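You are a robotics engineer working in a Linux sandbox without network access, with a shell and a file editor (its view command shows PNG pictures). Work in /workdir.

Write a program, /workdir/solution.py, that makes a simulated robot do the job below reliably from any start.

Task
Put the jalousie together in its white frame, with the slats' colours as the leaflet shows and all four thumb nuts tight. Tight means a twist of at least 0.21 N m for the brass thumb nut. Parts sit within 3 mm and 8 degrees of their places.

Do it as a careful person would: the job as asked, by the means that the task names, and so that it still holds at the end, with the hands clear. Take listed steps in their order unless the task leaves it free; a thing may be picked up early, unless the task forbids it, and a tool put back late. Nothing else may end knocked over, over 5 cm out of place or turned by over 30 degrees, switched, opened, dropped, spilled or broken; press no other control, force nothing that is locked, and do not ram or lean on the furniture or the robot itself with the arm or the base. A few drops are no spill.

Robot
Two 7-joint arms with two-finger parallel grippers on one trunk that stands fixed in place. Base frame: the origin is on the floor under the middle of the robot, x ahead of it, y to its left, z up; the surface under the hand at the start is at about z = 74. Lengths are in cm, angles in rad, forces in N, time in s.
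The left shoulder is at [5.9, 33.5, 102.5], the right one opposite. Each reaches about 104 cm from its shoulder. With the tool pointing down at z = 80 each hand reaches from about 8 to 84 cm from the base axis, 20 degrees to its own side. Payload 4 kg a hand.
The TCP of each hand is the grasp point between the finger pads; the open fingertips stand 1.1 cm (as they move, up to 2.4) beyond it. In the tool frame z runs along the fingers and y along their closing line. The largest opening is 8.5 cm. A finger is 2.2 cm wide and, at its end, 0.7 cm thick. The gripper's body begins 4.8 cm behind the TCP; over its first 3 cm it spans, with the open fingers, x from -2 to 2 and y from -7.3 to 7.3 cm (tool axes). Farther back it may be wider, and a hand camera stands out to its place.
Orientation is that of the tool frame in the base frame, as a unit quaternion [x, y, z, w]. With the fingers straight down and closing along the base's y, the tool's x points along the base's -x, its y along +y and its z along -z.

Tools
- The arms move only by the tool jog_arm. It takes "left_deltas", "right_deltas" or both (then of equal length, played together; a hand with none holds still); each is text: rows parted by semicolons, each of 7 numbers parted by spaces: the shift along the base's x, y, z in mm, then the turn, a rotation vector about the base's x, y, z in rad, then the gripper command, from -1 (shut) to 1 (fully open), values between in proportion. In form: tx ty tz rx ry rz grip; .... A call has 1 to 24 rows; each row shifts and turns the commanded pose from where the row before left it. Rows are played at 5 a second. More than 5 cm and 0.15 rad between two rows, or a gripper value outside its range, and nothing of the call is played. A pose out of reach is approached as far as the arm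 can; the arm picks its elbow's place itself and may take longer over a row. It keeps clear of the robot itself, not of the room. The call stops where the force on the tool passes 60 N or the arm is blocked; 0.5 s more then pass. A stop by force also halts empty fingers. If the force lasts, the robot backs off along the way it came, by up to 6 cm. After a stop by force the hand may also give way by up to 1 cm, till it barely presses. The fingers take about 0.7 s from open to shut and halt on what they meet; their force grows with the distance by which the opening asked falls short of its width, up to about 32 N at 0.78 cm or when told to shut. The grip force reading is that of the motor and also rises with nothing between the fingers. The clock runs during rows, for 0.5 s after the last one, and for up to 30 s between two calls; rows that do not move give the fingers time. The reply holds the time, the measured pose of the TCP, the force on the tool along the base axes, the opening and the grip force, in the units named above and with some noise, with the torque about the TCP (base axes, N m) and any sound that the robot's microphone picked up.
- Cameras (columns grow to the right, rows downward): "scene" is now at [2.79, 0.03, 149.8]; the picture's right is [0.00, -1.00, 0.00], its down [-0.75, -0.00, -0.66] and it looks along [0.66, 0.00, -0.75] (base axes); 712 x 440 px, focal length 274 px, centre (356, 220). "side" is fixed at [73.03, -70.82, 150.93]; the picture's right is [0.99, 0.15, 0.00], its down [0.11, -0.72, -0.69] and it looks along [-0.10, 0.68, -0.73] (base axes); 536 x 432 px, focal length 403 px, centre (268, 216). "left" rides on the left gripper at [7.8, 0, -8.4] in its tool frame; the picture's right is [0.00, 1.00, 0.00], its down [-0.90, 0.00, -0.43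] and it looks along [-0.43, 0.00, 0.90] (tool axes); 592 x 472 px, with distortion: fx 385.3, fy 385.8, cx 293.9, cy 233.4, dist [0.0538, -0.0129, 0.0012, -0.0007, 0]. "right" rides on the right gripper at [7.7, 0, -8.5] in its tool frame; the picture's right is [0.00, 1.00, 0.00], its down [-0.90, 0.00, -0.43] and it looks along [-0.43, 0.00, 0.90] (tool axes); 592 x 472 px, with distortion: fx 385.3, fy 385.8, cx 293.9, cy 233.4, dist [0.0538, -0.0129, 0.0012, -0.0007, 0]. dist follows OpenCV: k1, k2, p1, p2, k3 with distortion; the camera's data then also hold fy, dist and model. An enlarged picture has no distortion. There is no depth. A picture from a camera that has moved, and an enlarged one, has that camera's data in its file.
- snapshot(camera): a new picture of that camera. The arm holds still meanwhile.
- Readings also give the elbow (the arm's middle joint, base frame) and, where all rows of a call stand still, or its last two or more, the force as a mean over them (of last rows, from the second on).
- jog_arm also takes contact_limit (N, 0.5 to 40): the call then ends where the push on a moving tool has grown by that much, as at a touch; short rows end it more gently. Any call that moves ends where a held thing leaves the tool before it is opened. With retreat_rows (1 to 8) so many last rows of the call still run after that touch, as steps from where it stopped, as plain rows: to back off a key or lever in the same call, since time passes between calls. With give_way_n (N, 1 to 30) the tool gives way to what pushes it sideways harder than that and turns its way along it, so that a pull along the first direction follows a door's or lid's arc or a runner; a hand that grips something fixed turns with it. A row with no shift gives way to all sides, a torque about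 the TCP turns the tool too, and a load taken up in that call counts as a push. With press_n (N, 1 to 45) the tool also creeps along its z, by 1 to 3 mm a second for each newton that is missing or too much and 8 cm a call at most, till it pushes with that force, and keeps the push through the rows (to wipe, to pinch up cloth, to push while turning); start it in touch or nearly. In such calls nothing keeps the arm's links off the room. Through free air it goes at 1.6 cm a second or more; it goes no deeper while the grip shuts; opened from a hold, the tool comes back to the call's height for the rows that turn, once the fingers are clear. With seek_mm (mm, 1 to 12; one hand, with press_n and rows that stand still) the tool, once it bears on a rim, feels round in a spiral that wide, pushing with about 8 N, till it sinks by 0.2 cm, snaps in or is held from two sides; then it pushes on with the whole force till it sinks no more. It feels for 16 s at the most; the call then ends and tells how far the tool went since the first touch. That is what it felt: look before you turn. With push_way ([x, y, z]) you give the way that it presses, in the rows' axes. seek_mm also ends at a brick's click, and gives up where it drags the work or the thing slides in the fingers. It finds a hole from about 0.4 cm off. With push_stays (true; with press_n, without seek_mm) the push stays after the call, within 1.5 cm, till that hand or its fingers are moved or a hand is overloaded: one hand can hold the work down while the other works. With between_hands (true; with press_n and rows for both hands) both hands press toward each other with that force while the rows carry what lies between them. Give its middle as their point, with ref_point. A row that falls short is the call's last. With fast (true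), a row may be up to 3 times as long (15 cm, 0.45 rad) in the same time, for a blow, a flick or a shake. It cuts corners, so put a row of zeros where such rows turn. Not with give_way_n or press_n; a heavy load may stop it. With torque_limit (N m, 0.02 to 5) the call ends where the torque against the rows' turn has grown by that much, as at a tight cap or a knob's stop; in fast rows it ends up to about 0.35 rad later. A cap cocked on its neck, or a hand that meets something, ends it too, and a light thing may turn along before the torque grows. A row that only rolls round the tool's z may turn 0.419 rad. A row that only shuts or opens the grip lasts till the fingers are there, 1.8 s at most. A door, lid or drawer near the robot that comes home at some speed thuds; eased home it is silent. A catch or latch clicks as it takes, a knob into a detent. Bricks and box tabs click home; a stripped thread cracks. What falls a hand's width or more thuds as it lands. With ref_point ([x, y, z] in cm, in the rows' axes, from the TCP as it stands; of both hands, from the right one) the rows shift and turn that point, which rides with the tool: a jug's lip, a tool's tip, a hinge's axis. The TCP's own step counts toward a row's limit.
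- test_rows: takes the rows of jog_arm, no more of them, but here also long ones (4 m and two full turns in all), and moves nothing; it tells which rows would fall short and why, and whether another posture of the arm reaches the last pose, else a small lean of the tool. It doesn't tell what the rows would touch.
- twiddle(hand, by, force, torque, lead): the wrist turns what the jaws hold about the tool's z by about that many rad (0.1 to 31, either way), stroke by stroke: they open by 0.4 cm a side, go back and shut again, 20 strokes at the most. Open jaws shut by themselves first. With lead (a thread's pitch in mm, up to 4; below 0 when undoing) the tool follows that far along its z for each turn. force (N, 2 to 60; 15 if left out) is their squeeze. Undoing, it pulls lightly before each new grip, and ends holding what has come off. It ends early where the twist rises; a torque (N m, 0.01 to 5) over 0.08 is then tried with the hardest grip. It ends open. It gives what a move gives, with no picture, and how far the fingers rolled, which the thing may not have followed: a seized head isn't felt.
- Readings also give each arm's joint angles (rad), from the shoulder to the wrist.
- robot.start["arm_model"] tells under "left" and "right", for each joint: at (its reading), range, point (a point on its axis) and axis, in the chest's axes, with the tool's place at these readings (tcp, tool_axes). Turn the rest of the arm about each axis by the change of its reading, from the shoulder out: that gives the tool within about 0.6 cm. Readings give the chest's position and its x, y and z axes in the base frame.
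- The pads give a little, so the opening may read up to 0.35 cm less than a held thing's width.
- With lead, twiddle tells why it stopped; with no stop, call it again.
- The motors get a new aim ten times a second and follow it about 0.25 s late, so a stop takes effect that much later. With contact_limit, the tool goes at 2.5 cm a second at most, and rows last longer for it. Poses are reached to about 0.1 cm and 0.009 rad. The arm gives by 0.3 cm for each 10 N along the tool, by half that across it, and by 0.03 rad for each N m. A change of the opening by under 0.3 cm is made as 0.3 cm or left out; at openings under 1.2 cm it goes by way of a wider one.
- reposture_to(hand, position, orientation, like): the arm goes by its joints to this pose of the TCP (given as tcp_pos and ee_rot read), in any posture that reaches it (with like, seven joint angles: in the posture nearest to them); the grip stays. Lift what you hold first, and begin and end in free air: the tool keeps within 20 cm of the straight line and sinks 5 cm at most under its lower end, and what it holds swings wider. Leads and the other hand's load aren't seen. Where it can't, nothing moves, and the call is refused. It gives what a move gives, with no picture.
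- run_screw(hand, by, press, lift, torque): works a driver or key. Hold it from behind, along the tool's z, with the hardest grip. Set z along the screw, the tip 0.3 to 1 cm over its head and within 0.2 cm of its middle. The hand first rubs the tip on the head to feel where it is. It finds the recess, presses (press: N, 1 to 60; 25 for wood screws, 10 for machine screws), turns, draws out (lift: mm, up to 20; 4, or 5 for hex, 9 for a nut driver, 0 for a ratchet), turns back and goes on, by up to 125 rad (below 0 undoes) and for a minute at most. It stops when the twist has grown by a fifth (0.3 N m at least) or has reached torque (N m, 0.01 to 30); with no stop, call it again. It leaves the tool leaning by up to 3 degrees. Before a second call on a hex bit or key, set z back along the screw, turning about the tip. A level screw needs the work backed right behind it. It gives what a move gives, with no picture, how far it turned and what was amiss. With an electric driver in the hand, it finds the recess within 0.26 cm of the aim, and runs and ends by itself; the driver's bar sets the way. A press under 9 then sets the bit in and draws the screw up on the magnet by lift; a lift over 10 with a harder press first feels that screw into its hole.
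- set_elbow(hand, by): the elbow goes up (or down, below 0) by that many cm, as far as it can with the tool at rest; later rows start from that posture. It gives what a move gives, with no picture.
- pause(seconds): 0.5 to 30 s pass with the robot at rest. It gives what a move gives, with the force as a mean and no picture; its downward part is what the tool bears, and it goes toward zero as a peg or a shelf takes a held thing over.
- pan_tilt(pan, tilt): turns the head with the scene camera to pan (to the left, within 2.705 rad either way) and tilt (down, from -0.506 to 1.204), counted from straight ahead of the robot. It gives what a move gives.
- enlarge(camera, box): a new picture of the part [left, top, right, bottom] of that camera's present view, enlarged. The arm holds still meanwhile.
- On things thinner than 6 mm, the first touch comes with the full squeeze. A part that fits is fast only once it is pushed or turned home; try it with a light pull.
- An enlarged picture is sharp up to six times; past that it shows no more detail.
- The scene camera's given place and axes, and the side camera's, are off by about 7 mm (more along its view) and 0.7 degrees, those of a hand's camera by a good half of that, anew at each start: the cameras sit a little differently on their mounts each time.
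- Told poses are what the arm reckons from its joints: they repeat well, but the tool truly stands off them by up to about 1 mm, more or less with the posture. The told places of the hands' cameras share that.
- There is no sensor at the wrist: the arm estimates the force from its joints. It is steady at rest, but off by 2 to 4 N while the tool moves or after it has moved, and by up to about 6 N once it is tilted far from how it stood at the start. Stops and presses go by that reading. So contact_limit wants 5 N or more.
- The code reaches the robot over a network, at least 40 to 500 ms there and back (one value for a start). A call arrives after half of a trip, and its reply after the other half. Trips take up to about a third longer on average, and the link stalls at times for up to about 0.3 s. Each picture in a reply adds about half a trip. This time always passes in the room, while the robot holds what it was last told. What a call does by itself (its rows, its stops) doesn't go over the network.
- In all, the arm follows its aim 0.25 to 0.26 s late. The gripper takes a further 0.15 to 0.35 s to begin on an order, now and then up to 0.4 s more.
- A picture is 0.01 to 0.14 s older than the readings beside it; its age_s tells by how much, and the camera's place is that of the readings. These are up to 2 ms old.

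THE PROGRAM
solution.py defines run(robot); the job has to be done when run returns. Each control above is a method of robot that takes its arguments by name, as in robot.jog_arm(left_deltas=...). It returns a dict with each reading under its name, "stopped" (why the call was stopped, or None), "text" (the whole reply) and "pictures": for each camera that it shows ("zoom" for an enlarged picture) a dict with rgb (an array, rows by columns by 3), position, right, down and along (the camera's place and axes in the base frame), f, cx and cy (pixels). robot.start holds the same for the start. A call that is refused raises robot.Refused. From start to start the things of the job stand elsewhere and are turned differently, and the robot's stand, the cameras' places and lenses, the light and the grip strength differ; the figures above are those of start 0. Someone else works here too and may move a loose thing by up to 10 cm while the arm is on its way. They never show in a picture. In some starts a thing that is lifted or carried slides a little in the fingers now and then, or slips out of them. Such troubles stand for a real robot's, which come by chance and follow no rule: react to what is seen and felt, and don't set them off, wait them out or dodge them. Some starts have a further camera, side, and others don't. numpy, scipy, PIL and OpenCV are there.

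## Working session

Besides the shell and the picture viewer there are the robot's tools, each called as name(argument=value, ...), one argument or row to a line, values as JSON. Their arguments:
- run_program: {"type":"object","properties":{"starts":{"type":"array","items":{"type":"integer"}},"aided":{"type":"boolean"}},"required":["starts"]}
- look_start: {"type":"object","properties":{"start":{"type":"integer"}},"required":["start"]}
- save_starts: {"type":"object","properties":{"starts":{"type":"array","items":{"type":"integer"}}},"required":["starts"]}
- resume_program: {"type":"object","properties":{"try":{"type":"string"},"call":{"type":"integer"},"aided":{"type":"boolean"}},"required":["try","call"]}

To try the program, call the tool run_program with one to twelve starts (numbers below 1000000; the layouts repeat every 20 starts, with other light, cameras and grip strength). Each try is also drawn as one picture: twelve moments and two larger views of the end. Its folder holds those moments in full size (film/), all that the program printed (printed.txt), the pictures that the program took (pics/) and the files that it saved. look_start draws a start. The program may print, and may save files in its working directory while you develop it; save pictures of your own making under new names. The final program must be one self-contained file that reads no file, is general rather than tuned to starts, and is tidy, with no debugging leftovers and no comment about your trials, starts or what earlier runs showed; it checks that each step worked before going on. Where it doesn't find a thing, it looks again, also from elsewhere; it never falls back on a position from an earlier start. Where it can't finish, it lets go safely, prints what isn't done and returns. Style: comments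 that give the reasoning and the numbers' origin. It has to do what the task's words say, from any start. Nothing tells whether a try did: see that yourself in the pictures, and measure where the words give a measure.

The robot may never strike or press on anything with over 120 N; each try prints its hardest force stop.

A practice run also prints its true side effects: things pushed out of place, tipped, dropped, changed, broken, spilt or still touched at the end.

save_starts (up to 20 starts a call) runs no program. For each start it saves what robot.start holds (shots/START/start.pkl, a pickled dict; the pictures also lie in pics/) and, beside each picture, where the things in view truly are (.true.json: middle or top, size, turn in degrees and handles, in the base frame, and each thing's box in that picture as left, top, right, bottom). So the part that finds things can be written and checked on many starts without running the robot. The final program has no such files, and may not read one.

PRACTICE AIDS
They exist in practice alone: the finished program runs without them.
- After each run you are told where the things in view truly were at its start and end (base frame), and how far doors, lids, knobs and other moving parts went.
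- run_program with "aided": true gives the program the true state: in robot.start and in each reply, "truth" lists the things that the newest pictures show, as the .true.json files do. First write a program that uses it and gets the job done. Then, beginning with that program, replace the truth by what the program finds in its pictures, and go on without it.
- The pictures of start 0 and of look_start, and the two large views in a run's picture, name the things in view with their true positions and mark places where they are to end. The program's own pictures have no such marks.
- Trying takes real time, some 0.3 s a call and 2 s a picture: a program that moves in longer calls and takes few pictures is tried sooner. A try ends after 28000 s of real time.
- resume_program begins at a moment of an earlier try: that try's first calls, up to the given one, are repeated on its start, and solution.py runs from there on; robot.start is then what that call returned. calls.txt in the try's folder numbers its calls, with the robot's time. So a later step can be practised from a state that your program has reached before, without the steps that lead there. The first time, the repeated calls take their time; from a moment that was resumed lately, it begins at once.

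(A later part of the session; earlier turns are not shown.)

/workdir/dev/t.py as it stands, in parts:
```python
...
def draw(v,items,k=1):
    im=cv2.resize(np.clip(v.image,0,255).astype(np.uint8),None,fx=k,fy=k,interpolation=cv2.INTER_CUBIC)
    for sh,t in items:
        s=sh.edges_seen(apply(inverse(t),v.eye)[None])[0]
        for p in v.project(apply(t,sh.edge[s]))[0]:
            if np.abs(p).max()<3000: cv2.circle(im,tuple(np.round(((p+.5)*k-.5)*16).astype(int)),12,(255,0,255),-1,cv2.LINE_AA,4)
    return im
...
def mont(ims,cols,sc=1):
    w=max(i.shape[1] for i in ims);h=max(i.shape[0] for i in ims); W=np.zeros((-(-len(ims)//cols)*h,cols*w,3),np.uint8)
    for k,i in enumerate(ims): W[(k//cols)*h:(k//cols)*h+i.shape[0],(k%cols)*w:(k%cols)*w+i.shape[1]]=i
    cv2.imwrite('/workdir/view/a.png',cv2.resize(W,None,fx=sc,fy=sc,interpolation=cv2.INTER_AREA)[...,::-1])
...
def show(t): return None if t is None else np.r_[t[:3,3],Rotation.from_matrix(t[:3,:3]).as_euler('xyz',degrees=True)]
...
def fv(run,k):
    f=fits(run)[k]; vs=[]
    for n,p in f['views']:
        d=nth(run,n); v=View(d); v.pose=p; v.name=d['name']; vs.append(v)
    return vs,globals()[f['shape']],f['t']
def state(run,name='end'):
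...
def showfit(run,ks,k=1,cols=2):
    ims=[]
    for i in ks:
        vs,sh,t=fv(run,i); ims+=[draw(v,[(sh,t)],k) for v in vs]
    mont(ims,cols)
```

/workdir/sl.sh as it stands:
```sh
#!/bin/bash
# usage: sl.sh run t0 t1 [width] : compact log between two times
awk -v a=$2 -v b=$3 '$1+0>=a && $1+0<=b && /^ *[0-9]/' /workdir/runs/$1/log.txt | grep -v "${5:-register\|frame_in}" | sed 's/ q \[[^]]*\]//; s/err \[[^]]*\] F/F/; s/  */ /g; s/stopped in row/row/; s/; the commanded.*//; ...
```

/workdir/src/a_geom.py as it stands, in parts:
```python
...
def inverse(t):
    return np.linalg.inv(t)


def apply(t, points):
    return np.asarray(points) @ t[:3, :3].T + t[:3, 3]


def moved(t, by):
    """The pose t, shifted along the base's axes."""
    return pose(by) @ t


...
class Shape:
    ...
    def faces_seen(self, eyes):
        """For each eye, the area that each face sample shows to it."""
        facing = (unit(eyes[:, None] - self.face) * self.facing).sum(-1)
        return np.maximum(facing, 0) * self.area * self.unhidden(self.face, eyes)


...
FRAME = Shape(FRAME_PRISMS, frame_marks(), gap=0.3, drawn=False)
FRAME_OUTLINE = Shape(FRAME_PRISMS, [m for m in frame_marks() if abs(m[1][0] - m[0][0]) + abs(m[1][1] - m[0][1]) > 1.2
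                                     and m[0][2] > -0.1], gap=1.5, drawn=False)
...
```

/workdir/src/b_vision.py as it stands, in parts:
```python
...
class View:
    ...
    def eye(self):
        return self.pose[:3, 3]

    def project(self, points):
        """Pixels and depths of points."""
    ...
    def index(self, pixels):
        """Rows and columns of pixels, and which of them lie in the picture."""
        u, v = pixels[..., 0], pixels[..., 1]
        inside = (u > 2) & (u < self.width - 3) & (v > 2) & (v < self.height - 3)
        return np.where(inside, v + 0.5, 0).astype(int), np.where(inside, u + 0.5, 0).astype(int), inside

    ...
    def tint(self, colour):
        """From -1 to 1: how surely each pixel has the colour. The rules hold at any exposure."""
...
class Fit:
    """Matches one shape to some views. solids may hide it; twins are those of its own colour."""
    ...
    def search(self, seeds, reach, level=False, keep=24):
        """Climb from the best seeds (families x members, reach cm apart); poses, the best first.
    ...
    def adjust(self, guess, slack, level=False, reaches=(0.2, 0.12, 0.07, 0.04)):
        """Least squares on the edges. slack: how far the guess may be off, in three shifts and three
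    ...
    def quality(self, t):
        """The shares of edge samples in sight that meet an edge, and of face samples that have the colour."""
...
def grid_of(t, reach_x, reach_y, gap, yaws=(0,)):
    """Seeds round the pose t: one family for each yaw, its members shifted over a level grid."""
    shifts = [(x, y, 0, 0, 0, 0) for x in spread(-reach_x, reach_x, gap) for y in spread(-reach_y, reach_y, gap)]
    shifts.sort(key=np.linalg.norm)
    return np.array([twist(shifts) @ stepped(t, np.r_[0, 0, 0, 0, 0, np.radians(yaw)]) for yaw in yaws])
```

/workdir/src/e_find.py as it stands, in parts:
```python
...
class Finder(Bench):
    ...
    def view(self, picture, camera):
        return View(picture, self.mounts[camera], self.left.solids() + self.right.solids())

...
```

```bash
cd /workdir && ./sl.sh 015_start1 200 2000 170 | tail -60; cat runs/015_start1/printed.txt | tail -5
```

```text
 599.8 still T [0.11 0.28 0.06] F [2.7 0. -0.1] gap 3.67
 602.1 STOP row 2 (right hand): the torque grew by the amount asked
 602.1 stroke 4 False T [0.2 0.08 0. ] F [2.1 0.6 0.4] gap 2.65 16.9 TRUE [71.5, 6.9, 80.2] yaw 98.0 tilt 0 err [-0
 603.6 still T [0.03 0. 0.2 ] F [1.6 0.4 0. ] gap 2.65
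 606.1 still T [0.18 0.02 -0.09] F [0.4 -0.2 0.2] gap 3.67
 608.6 STOP row 3 (right hand): the torque grew by the amount asked
 608.6 stroke 4 False T [0.33 0.14 0.12] F [3.7 0.8 -0.7] gap 2.8 19.9 TRUE [71.5, 6.8, 80.2] yaw 97.0 tilt 0 err [-0
 610.0 still T [0.37 0.1 0.26] F [2.3 0.3 -0.7] gap 2.8
 612.6 still T [0.3 0.15 0.14] F [2.3 -0.4 -0.5] gap 3.73
 615.8 stroke 3 True T [0.25 0.02 0.23] F [-0.4 -1.5 0.1] gap 2.88 21.1 TRUE [71.5, 6.8, 80.2] yaw 97.0 tilt 0 err [-0
 617.1 still T [0.27 0.01 0.22] F [0.5 -0.5 0.1] gap 2.88
 620.0 still T [0.16 0.04 0.05] F [1.3 -0.4 -0.4] gap 3.67
 627.7 stroke 8 True T [-0.03 -0.19 0.1 ] F [-0.4 1.3 -2.2] gap 2.88 21.9 TRUE [71.5, 6.8, 80.2] yaw 97.0 tilt 0 err [-0
 634.4 STOP row 6 (right hand): the torque grew by the amount asked
 634.4 stroke 8 False T [0.28 -0.05 0.19] F [0.9 -1.4 -1.2] gap 2.65 18.8 TRUE [71.5, 6.9, 80.2] yaw 97.0 tilt 0 err [-0
 635.7 still T [0.2 -0.05 0.19] F [0.9 -1. -0.8] gap 2.65
 638.3 still T [0.29 -0.09 0.13] F [1.1 -1. -1.8] gap 3.75
 641.8 stroke 4 True T [0. 0.05 0.12] F [-1. 1.6 0.4] gap 2.88 19.8 TRUE [71.5, 6.9, 80.2] yaw 97.0 tilt 0 err [-0
 643.1 still T [-0.02 0.07 0.01] F [-1. 2. 0.] gap 2.88
 645.7 still T [-0.08 -0.06 0.03] F [0.3 0.8 0. ] gap 3.73
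 652.2 STOP row 6 (right hand): the torque grew by the amount asked
 652.2 stroke 8 False T [0.2 -0.09 0.09] F [-1.1 -0.2 -1. ] gap 2.73 18.8 TRUE [71.5, 6.9, 80.2] yaw 96.0 tilt 0 err [-0
 653.5 still T [0.02 -0.1 0.16] F [-0.4 -0.5 -0.7] gap 2.73
 656.1 still T [0.12 -0.09 0.05] F [-0.1 -0.3 -0.9] gap 3.73
 658.5 STOP row 2 (right hand): the torque grew by the amount asked
 658.5 stroke 4 False T [0.35 0.03 0.35] F [1.8 -1.4 -0.1] gap 2.73 18.1 TRUE [71.5, 6.9, 80.2] yaw 96.0 tilt 0 err [-0
 659.8 still T [0.02 0.04 0.35] F [2. -0.7 -0.1] gap 2.73
 662.4 still T [0.16 0.02 0.2 ] F [1.6 -0.9 -0.2] gap 3.75
 665.6 stroke 4 True T [0.15 0.02 0.22] F [-0.4 1.6 -1. ] gap 2.88 20.1 TRUE [71.5, 6.9, 80.2] yaw 96.0 tilt 0 err [-0
 666.9 still T [0.14 0. 0.22] F [0.3 2.1 -1. ] gap 2.88
 669.6 still T [0.15 0.13 0.11] F [1.8 -0.6 0.3] gap 3.73
 675.9 STOP row 6 (right hand): the torque grew by the amount asked
 675.9 stroke 8 False T [0.15 -0.06 0.1 ] F [2. 0.6 -1.2] gap 2.6 17.0 TRUE [71.5, 6.9, 80.2] yaw 96.0 tilt 0 err [-0
 677.2 still T [-0.07 -0.11 0.26] F [2. 0.9 -1.1] gap 2.6
 679.8 still T [0.05 -0.11 -0.01] F [0.8 -0.1 -0.9] gap 3.73
 682.2 STOP row 2 (right hand): the torque grew by the amount asked
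 682.2 stroke 5 False T [0.32 -0.09 0.19] F [-0.4 -2.1 0. ] gap 2.6 21.4 TRUE [71.5, 6.9, 80.2] yaw 96.0 tilt 0 err [-0
 683.5 still T [0.31 -0.15 0.29] F [1.1 -1.3 -0.5] gap 2.6
 686.1 still T [0.24 -0.04 0.04] F [0.1 -1.4 -0.4] gap 3.73
 690.0 STOP row 4 (right hand): the torque grew by the amount asked
 690.0 stroke 4 False T [0.32 0.04 -0.11] F [1.9 -0.8 -1.1] gap 2.88 20.0 TRUE [71.5, 6.9, 80.2] yaw 96.0 tilt 0 err [-0
 691.3 still T [0.27 -0.01 -0.13] F [1.7 -0.8 -0.6] gap 2.88
 694.4 still T [0.21 0.02 0.03] F [1.6 -1.1 -1.1] gap 3.73
 701.3 STOP row 8 (right hand): the torque grew by the amount asked
 701.3 stroke 9 False T [0.3 -0.21 0.11] F [0.2 -1.1 -0.6] gap 2.75 19.1 TRUE [71.5, 6.9, 80.2] yaw 96.0 tilt 0 err [-0
 702.6 still T [0.31 -0.27 0.19] F [0.3 -1.2 -0.7] gap 2.75
 705.2 still T [0.27 -0.27 0.08] F [-0.8 -1.8 -0.6] gap 3.67
 707.7 STOP row 2 (right hand): the torque grew by the amount asked
 707.7 stroke 3 False T [-0.05 0.02 0.07] F [1.1 2.4 -0.6] gap 2.8 18.6 TRUE [71.4, 6.9, 80.2] yaw 96.0 tilt 0 err [-0
 709.0 still T [-0.2 -0.06 0.15] F [1. 3. -0.7] gap 2.8
 711.6 still T [0.02 -0.11 0.01] F [0.6 0.6 -1.2] gap 3.73
 714.6 stroke 3 True T [0.16 0.08 0.17] F [0.2 1.9 0.2] gap 2.88 21.4 TRUE [71.5, 6.8, 80.2] yaw 95.0 tilt 0 err [-0
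 715.9 still T [0.03 0.1 0.1 ] F [0.6 2.2 0.1] gap 2.88
 718.6 still T [-0.14 0.08 0.02] F [1.4 0.3 -0.3] gap 3.73
 725.8 STOP row 7 (right hand): the torque grew by the amount asked
 725.8 stroke 8 False T [0.2 0.05 0.17] F [2.4 0.1 -0.7] gap 2.75 18.7 TRUE [71.5, 6.8, 80.2] yaw 95.0 tilt 0 err [-0
 727.9 still T [0.2 0.07 0.26] F [2.2 -0.1 -0.9] gap 2.73
 730.5 still T [0.24 0.01 0.13] F [1.4 -0.8 -1.6] gap 3.65
 732.0 TROUBLE the nut turns without getting tight
 732.0 Traceback (most recent call last):
<run_path>.Trouble: the nut turns without getting tight
NOT DONE t 732.0 pics 40
```

```bash
cd /workdir && ls runs/009_start1 runs/015_start1; cat runs/009_start1/printed.txt | tail -30 | cut -c1-200; tail -70 runs/009_start1/log.txt | cut -c1-170
```

```text
runs/009_start1:
calls.txt
film
film.png
pics
printed.txt
solution.py

runs/015_start1:
calls.txt
film
film.png
fits.pkl
log.txt
pics
printed.txt
s00.pkl
s01.pkl
s09.pkl
s10.pkl
s11.pkl
solution.py
0 36 0.03; 1 16 -0.04; 2 -4 0.01; 3 36 -0.04; 4 16 -0.09; 5 -4 -0.02; 6 36 -0.06; 7 16 0.02; 8 -4 -0.02; 9 36 -0.03; 10 16 -0.03; 11 -4 0.07; 12 yaw 36.4 35.8 Tz 0.3 dT 0.17 dF [ 4.1 -1.9  0.3] gap 2.
13 yaw 30.6 29.5 Tz 0.49 dT 0.26 dF [1.  0.5 0.8] gap 2.55 153.0 80.2 None
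14 yaw 24.3 23.7 Tz 0.77 dT 0.67 dF [0.  1.  0.6] gap 2.67 152.0 80.2 None
15 yaw 18.3 17.9 Tz 0.21 dT 0.20 dF [ 1.5  1.4 -0.1] gap 2.75 151.0 80.2 None
16 yaw 12.6 11.7 Tz 0.26 dT 0.28 dF [-0.5 -0.9 -0.1] gap 2.85 151.0 80.2 None
17 yaw 66.5 65.9 Tz 0.37 dT 0.22 dF [ 4.2  0.6 -0.2] gap 2.88 151.0 80.2 None
18 yaw 59.9 59.9 Tz 0.34 dT 0.19 dF [2.7 0.6 0.3] gap 2.88 151.0 80.2 None
19 yaw 53.9 53.7 Tz 0.26 dT 0.11 dF [ 2.9 -1.3  0.4] gap 2.88 151.0 80.2 None
20 yaw 47.7 47.7 Tz 0.14 dT 0.03 dF [ 2.9 -0.9  0.8] gap 2.8 151.0 80.2 None
21 yaw 41.5 41.8 Tz -0.05 dT -0.12 dF [ 3.9 -0.4  0.6] gap 2.73 151.0 80.2 None
22 yaw 35.3 35.4 Tz -0.21 dT -0.36 dF [ 3.1 -1.6 -0.3] gap 2.6 151.0 80.2 None
23 yaw 30.3 29.7 Tz 0.38 dT 0.11 dF [ 1.7 -0.6 -0.2] gap 2.52 151.0 80.2 None
24 yaw 24.6 23.5 Tz 0.62 dT 0.42 dF [ 1.9 -0.2 -0.1] gap 2.65 150.0 80.2 None
25 yaw 18.5 17.9 Tz 0.78 dT 0.52 dF [ 3.5 -0.4  0.3] gap 2.75 150.0 80.2 None
26 yaw 12.3 11.7 Tz 0.38 dT 0.25 dF [ 0.2 -1.2  1.2] gap 2.8 150.0 80.2 None
27 yaw 66.1 66.2 Tz 0.33 dT 0.16 dF [5.2 1.1 0.1] gap 2.88 150.0 80.2 Nonetail: cannot open 'runs/009_start1/log.txt' for reading: No such file or directory
```

```bash
cd /workdir && cat > dev/q1.py <<'E'
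exec(open('/workdir/dev/t.py').read())
run='015_start19'
ims=[]
for k in (0,21):
    vs,sh,t=fv(run,k); ims+=[draw(v,[(sh,t)],2) for v in vs]
    print(vs[0].focal,vs[0].centre,show(vs[0].told))
mont(ims,1,0.9)
E
python3 dev/q1.py; grep -h "CAL\|frame_in.*\[2\]" runs/01[2-5]*/log.txt | cut -c1-170
```

```text
[1562.6 1562.6] [237.  163.1] [   2.46   -0.01  149.34 -141.59   -0.    -90.03]
[1657.4 1657.4] [-24.4 198.6] [   2.46   -0.01  149.34 -141.59   -0.    -90.04]
  25.4   frame_in [74.9  -1.29 77.94][-0.9  0.6  0.2] (0, [2], [0.95, 0.9])
  70.0 CAL [74.01 -0.42 78.23][ 0.   0.  -0.1] {'scene': '[-0.22  1.58 -0.65][ 0.6 -0.5  0.9]', 'left': '[-0.19  0.66  0.51][ 0.1  0.1 -0.3]', 'right': '[ 0.16  0.17 -0.9
  23.5   frame_in [64.37 -5.32 78.32][ 0.4 -0.2  0.1] (0, [2], [0.96, 0.89])
  60.9 CAL [63.92 -5.55 78.17][ 0.  0. -0.] {'scene': '[-0.47  0.21 -0.14][-0.2  0.4 -0.2]', 'left': '[ 0.08  0.28 -0.11][-0.1  0.6 -0.1]', 'right': '[ 0.18 -0.41 -0.46][
  22.7   frame_in [53.32 -6.74 80.08][-1.  -0.  -0.3] (0, [2], [0.96, 0.9])
  58.4 CAL [53.93 -5.41 78.23][ 0.   0.  -0.1] {'scene': '[0.03 0.57 1.73][-0.  -0.9  0.5]', 'left': '[ 0.06 -0.05  0.49][-0.1 -0.8 -0.3]', 'right': '[-0.   -0.08 -0.58][
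  25.4   frame_in [74.9  -1.29 77.94][-0.9  0.6  0.2] (0, [2], [0.95, 0.9])
  71.6 CAL [74.01 -0.41 78.25][ 0.   0.  -0.1] {'scene': '[-0.16  1.58 -0.66][ 0.6 -0.5  0.8]', 'left': '[-0.21  0.69  0.51][ 0.1  0.2 -0.3]', 'right': '[ 0.15  0.17 -0.9
  23.7   frame_in [64.38 -5.31 78.31][ 0.4 -0.1  0.1] (0, [2], [0.96, 0.89])
  62.8 CAL [63.94 -5.54 78.24][0.  0.  0.1] {'scene': '[-0.3   0.18 -0.2 ][-0.1  0.3 -0.2]', 'left': '[ 0.09  0.25 -0.18][-0.1  0.6 -0.1]', 'right': '[ 0.17 -0.43 -0.52][
  22.7   frame_in [53.92 -6.68 79.24][-1.2 -1.  -0.4] (0, [2], [0.65, 0.89])
  59.1 CAL [53.95 -5.42 78.23][ 0.   0.  -0.1] {'scene': '[ 0.47 -0.92  0.76][-1.  -1.1  0.5]', 'left': '[ 0.04 -0.07  0.49][-0.1 -0.8 -0.4]', 'right': '[ 0.01 -0.08 -0.5
  25.2   frame_in [74.9  -1.28 77.95][-0.9  0.6  0.2] (0, [2], [0.94, 0.9])
  68.1 CAL [74.02 -0.43 78.25][ 0.   0.  -0.1] {'scene': '[-0.22  1.58 -0.65][ 0.6 -0.5  0.9]', 'left': '[-0.21  0.64  0.49][ 0.1  0.2 -0.2]', 'right': '[ 0.16  0.17 -0.9
  24.9   frame_in [64.38 -5.32 78.32][ 0.4 -0.2  0.1] (0, [2], [0.97, 0.89])
  60.4 CAL [63.95 -5.54 78.22][ 0.  0. -0.] {'scene': '[-0.42  0.16 -0.17][-0.2  0.4 -0.2]', 'left': '[ 0.1   0.24 -0.16][-0.1  0.5 -0.1]', 'right': '[ 0.16 -0.43 -0.5 ][
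  22.8   frame_in [53.33 -6.75 80.08][-1.  -0.  -0.3] (0, [2], [0.97, 0.9])
  57.7 CAL [53.93 -5.41 78.24][ 0.   0.  -0.1] {'scene': '[0.03 0.57 1.72][-0.  -0.9  0.5]', 'left': '[ 0.04 -0.06  0.48][-0.1 -0.8 -0.4]', 'right': '[ 0.01 -0.08 -0.59][
  25.2   frame_in [74.9  -1.28 77.95][-0.9  0.6  0.2] (0, [2], [0.94, 0.9])
  69.8 CAL [74.02 -0.41 78.24][ 0.   0.  -0.1] {'scene': '[-0.21  1.59 -0.65][ 0.6 -0.5  0.8]', 'left': '[-0.21  0.66  0.5 ][ 0.   0.2 -0.3]', 'right': '[ 0.16  0.18 -0.9
  23.5   frame_in [64.37 -5.32 78.32][ 0.4 -0.2  0.1] (0, [2], [0.96, 0.89])
  59.6 CAL [63.96 -5.56 78.22][ 0.  0. -0.] {'scene': '[-0.47  0.15 -0.14][-0.2  0.4 -0.2]', 'left': '[ 0.11  0.26 -0.15][-0.1  0.6 -0. ]', 'right': '[ 0.18 -0.43 -0.5 ][
  22.7   frame_in [54.68 -6.58 78.17][-1.  -2.2 -0.3] (0, [2], [0.65, 0.89])
  57.5 CAL [53.93 -5.43 78.2 ][ 0.   0.  -0.1] {'scene': '[ 0.29 -2.89 -0.39][-2.2 -0.9  0.5]', 'left': '[ 0.05 -0.06  0.53][-0.1 -0.8 -0.4]', 'right': '[ 0.02 -0.07 -0.5
```

View /workdir/view/a.png

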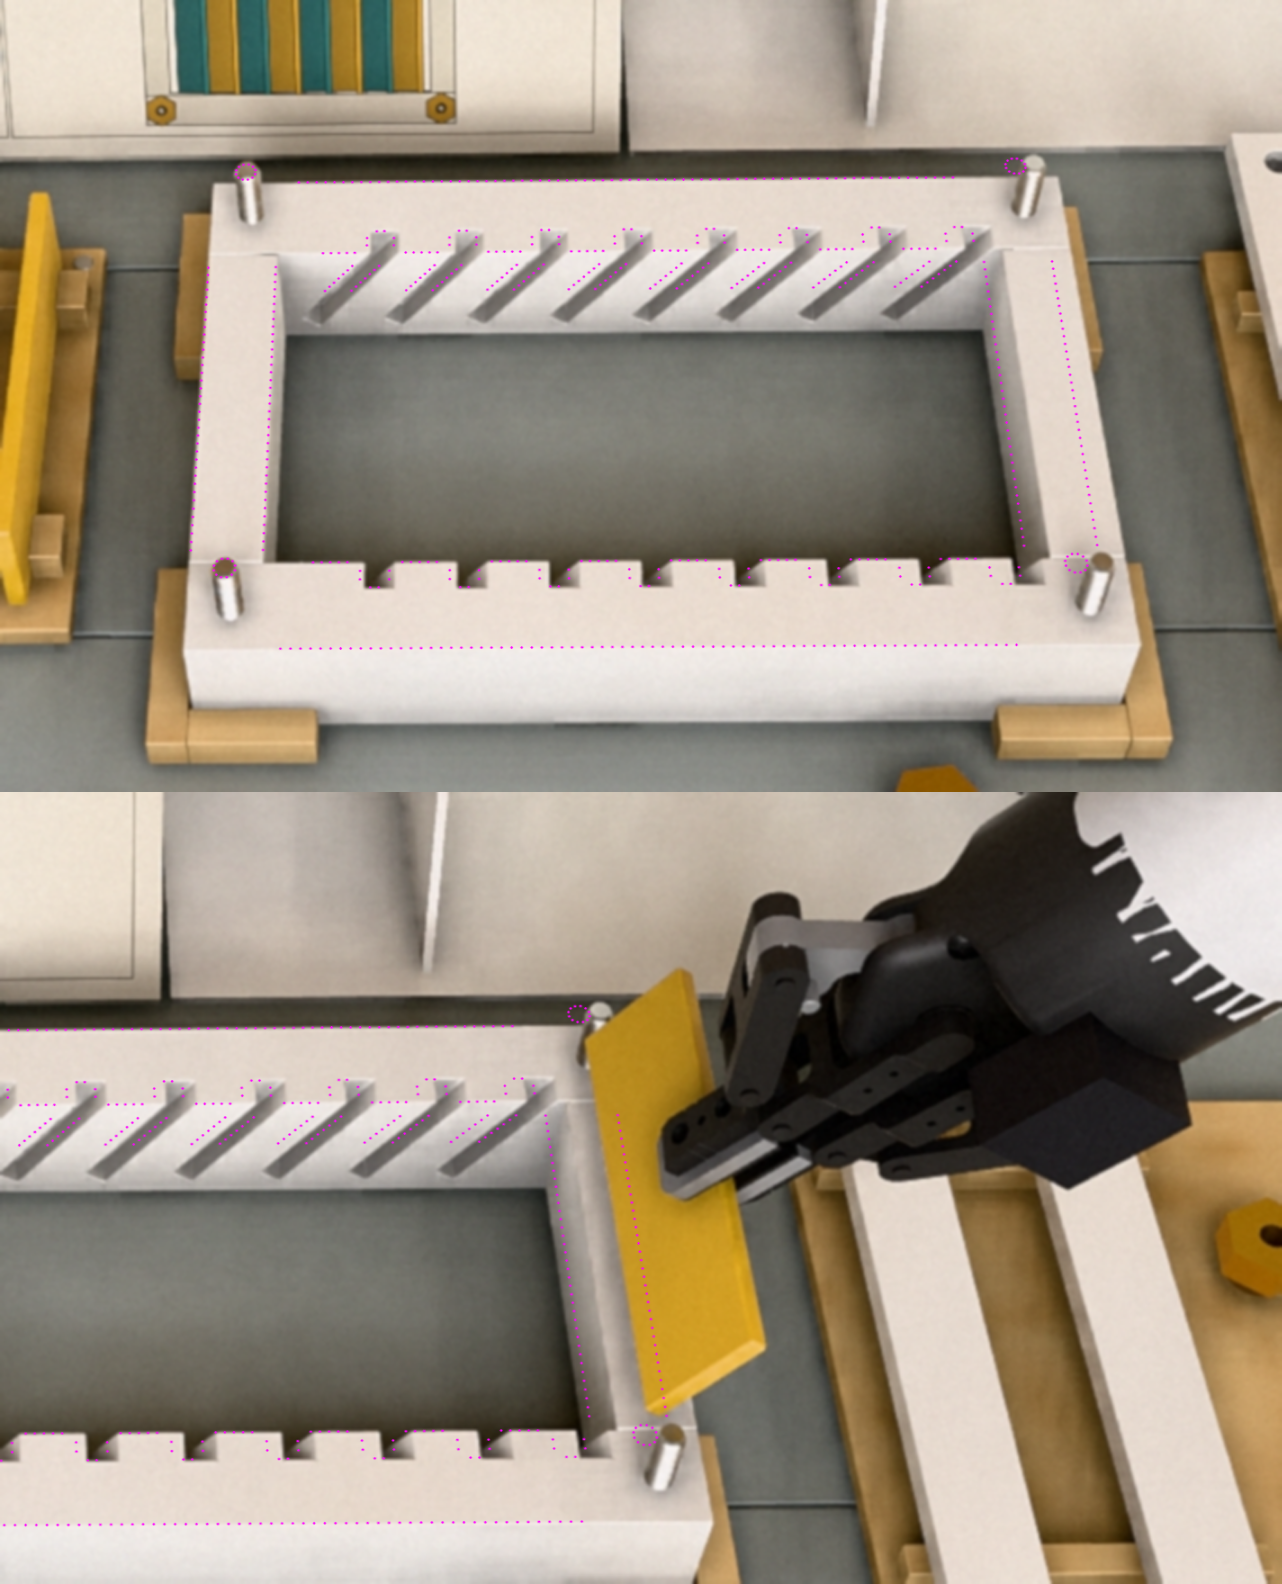

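```bash
cd /workdir && cat > dev/q2.py <<'E'
exec(open('/workdir/dev/t.py').read())
import time
def frame_in(view, guess, reach):
    guess = Fit([view], FRAME_OUTLINE, "white").search(grid_of(guess, reach, reach, 0.5, (-2, 0, 2)), 0.5, keep=4)[0]
    fit = Fit([view], FRAME, "white")
    out=[]
    for s in (0,0.025,-0.025):
        for R in ((0.2,0.12,0.07,0.04),(0.5,0.3,0.2,0.12,0.07,0.04)):
            f=fit.adjust(moved(guess, s*(guess[:3,3]-view.eye)), (1,) * 6,reaches=R); out.append(round(fit.quality(f)[0],2))
    return out
rng=np.random.default_rng(0)
for run in ('013_start19','015_start19','014_start19','015_start0','015_start1'):
    for k in (0,1,3,7):
        vs,sh,t=fv(run,k); j=state(run,'s01')
        g=moved(j.frame,np.r_[rng.normal(size=2)*0.3,0.06])
        if k==0: g=moved(g,(t[:3,3]-vs[0].eye)*((g[2,3]-vs[0].eye[2])/(t[2,3]-vs[0].eye[2]))+vs[0].eye-g[:3,3])
        t0=time.time(); print(run,k,frame_in(vs[0],g,1 if k==0 else 3),round(time.time()-t0,1))
E
python3 dev/q2.py
```

```text
013_start19 0 [np.float64(0.97), np.float64(0.97), np.float64(0.56), np.float64(0.97), np.float64(0.97), np.float64(0.97)] 1.0
013_start19 1 [np.float64(0.95), np.float64(0.95), np.float64(0.95), np.float64(0.95), np.float64(0.51), np.float64(0.95)] 1.0
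013_start19 3 [np.float64(0.96), np.float64(0.96), np.float64(0.96), np.float64(0.96), np.float64(0.96), np.float64(0.96)] 0.8
013_start19 7 [np.float64(0.94), np.float64(0.94), np.float64(0.94), np.float64(0.94), np.float64(0.94), np.float64(0.94)] 0.7
015_start19 0 [np.float64(0.97), np.float64(0.97), np.float64(0.55), np.float64(0.97), np.float64(0.97), np.float64(0.97)] 0.7
015_start19 1 [np.float64(0.92), np.float64(0.92), np.float64(0.93), np.float64(0.92), np.float64(0.93), np.float64(0.92)] 0.8
015_start19 3 [np.float64(0.96), np.float64(0.96), np.float64(0.96), np.float64(0.96), np.float64(0.96), np.float64(0.96)] 0.6
015_start19 7 [np.float64(0.95), np.float64(0.95), np.float64(0.95), np.float64(0.95), np.float64(0.94), np.float64(0.95)] 0.7
014_start19 0 [np.float64(0.64), np.float64(0.97), np.float64(0.59), np.float64(0.59), np.float64(0.53), np.float64(0.97)] 0.8
014_start19 1 [np.float64(0.93), np.float64(0.94), np.float64(0.94), np.float64(0.94), np.float64(0.53), np.float64(0.94)] 0.8
014_start19 3 [np.float64(0.95), np.float64(0.95), np.float64(0.96), np.float64(0.95), np.float64(0.95), np.float64(0.95)] 0.8
014_start19 7 [np.float64(0.93), np.float64(0.94), np.float64(0.93), np.float64(0.93), np.float64(0.93), np.float64(0.93)] 0.7
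015_start0 0 [np.float64(0.94), np.float64(0.94), np.float64(0.89), np.float64(0.94), np.float64(0.94), np.float64(0.94)] 0.8
015_start0 1 [np.float64(0.94), np.float64(0.94), np.float64(0.94), np.float64(0.94), np.float64(0.94), np.float64(0.94)] 0.8
015_start0 3 [np.float64(0.94), np.float64(0.94), np.float64(0.94), np.float64(0.94), np.float64(0.94), np.float64(0.94)] 0.7
015_start0 7 [np.float64(0.92), np.float64(0.93), np.float64(0.93), np.float64(0.93), np.float64(0.92), np.float64(0.92)] 0.7
015_start1 0 [np.float64(0.96), np.float64(0.96), np.float64(0.74), np.float64(0.96), np.float64(0.96), np.float64(0.96)] 0.7
015_start1 1 [np.float64(0.95), np.float64(0.95), np.float64(0.95), np.float64(0.95), np.float64(0.94), np.float64(0.95)] 0.8
015_start1 3 [np.float64(0.94), np.float64(0.94), np.float64(0.94), np.float64(0.94), np.float64(0.94), np.float64(0.94)] 1.0
015_start1 7 [np.float64(0.94), np.float64(0.93), np.float64(0.93), np.float64(0.93), np.float64(0.55), np.float64(0.93)] 1.1
```

```bash
cd /workdir && cat > dev/q3.py <<'E'
exec(open('/workdir/dev/t.py').read())
for run,k,col in (('015_start0',26,'yellow'),('015_start19',17,'teal'),('015_start19',19,'yellow'),('015_start0',14,'yellow'),('015_start19',15,'teal')):
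    vs,sh,t=fv(run,k)
    for v in vs:
        a=sh.faces_seen(apply(inverse(t),v.eye)[None])[0]>0
        r,c,ins=v.index(v.project(apply(t,sh.face[a]))[0])
        px=v.image[r[ins],c[ins]]; ti=v.tint(col)[r[ins],c[ins]]
        print(run,k,v.name,np.percentile(px,[10,50,90],axis=0).round().tolist(),np.percentile(ti,[10,30,50,70,90]))
showfit('015_start19',[17,19])
E
python3 dev/q3.py
```

```text
015_start0 26 121_right.png [[140.0, 111.0, 15.0], [150.0, 120.0, 18.0], [152.0, 122.0, 21.0]] [1. 1. 1. 1. 1.]
015_start0 26 122_zoom.png [[97.0, 75.0, 15.0], [129.0, 103.0, 33.0], [161.0, 161.0, 162.0]] [-1.   -1.   -0.32 -0.02  0.8 ]
015_start19 17 066_left.png [[40.0, 54.0, 28.0], [48.0, 70.0, 51.0], [72.0, 152.0, 150.0]] [-1.   -1.   -1.   -0.14  1.  ]
015_start19 17 069_left.png [[17.0, 29.0, 7.0], [30.0, 43.0, 27.0], [78.0, 146.0, 145.0]] [-1.   -1.   -1.    0.11  1.  ]
015_start19 19 077_right.png [[226.0, 173.0, 40.0], [231.0, 182.0, 72.0], [235.0, 188.0, 102.0]] [-1.   -0.42  0.87  1.    1.  ]
015_start0 14 068_left.png [[69.0, 56.0, 5.0], [86.0, 71.0, 10.0], [212.0, 181.0, 66.0]] [-0.59 -0.29 -0.13  0.25  1.  ]
015_start0 14 071_left.png [[11.0, 55.0, 3.0], [70.0, 81.0, 48.0], [236.0, 201.0, 143.0]] [-1.   -1.    0.1   0.82  1.  ]
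015_start19 15 066_left.png [[27.0, 44.0, 24.0], [32.0, 65.0, 51.0], [63.0, 151.0, 148.0]] [-1.   -0.54  0.65  1.    1.  ]
015_start19 15 069_left.png [[39.0, 63.0, 41.0], [50.0, 84.0, 73.0], [83.0, 147.0, 145.0]] [-1.   -0.65 -0.11  0.3   1.  ]
```

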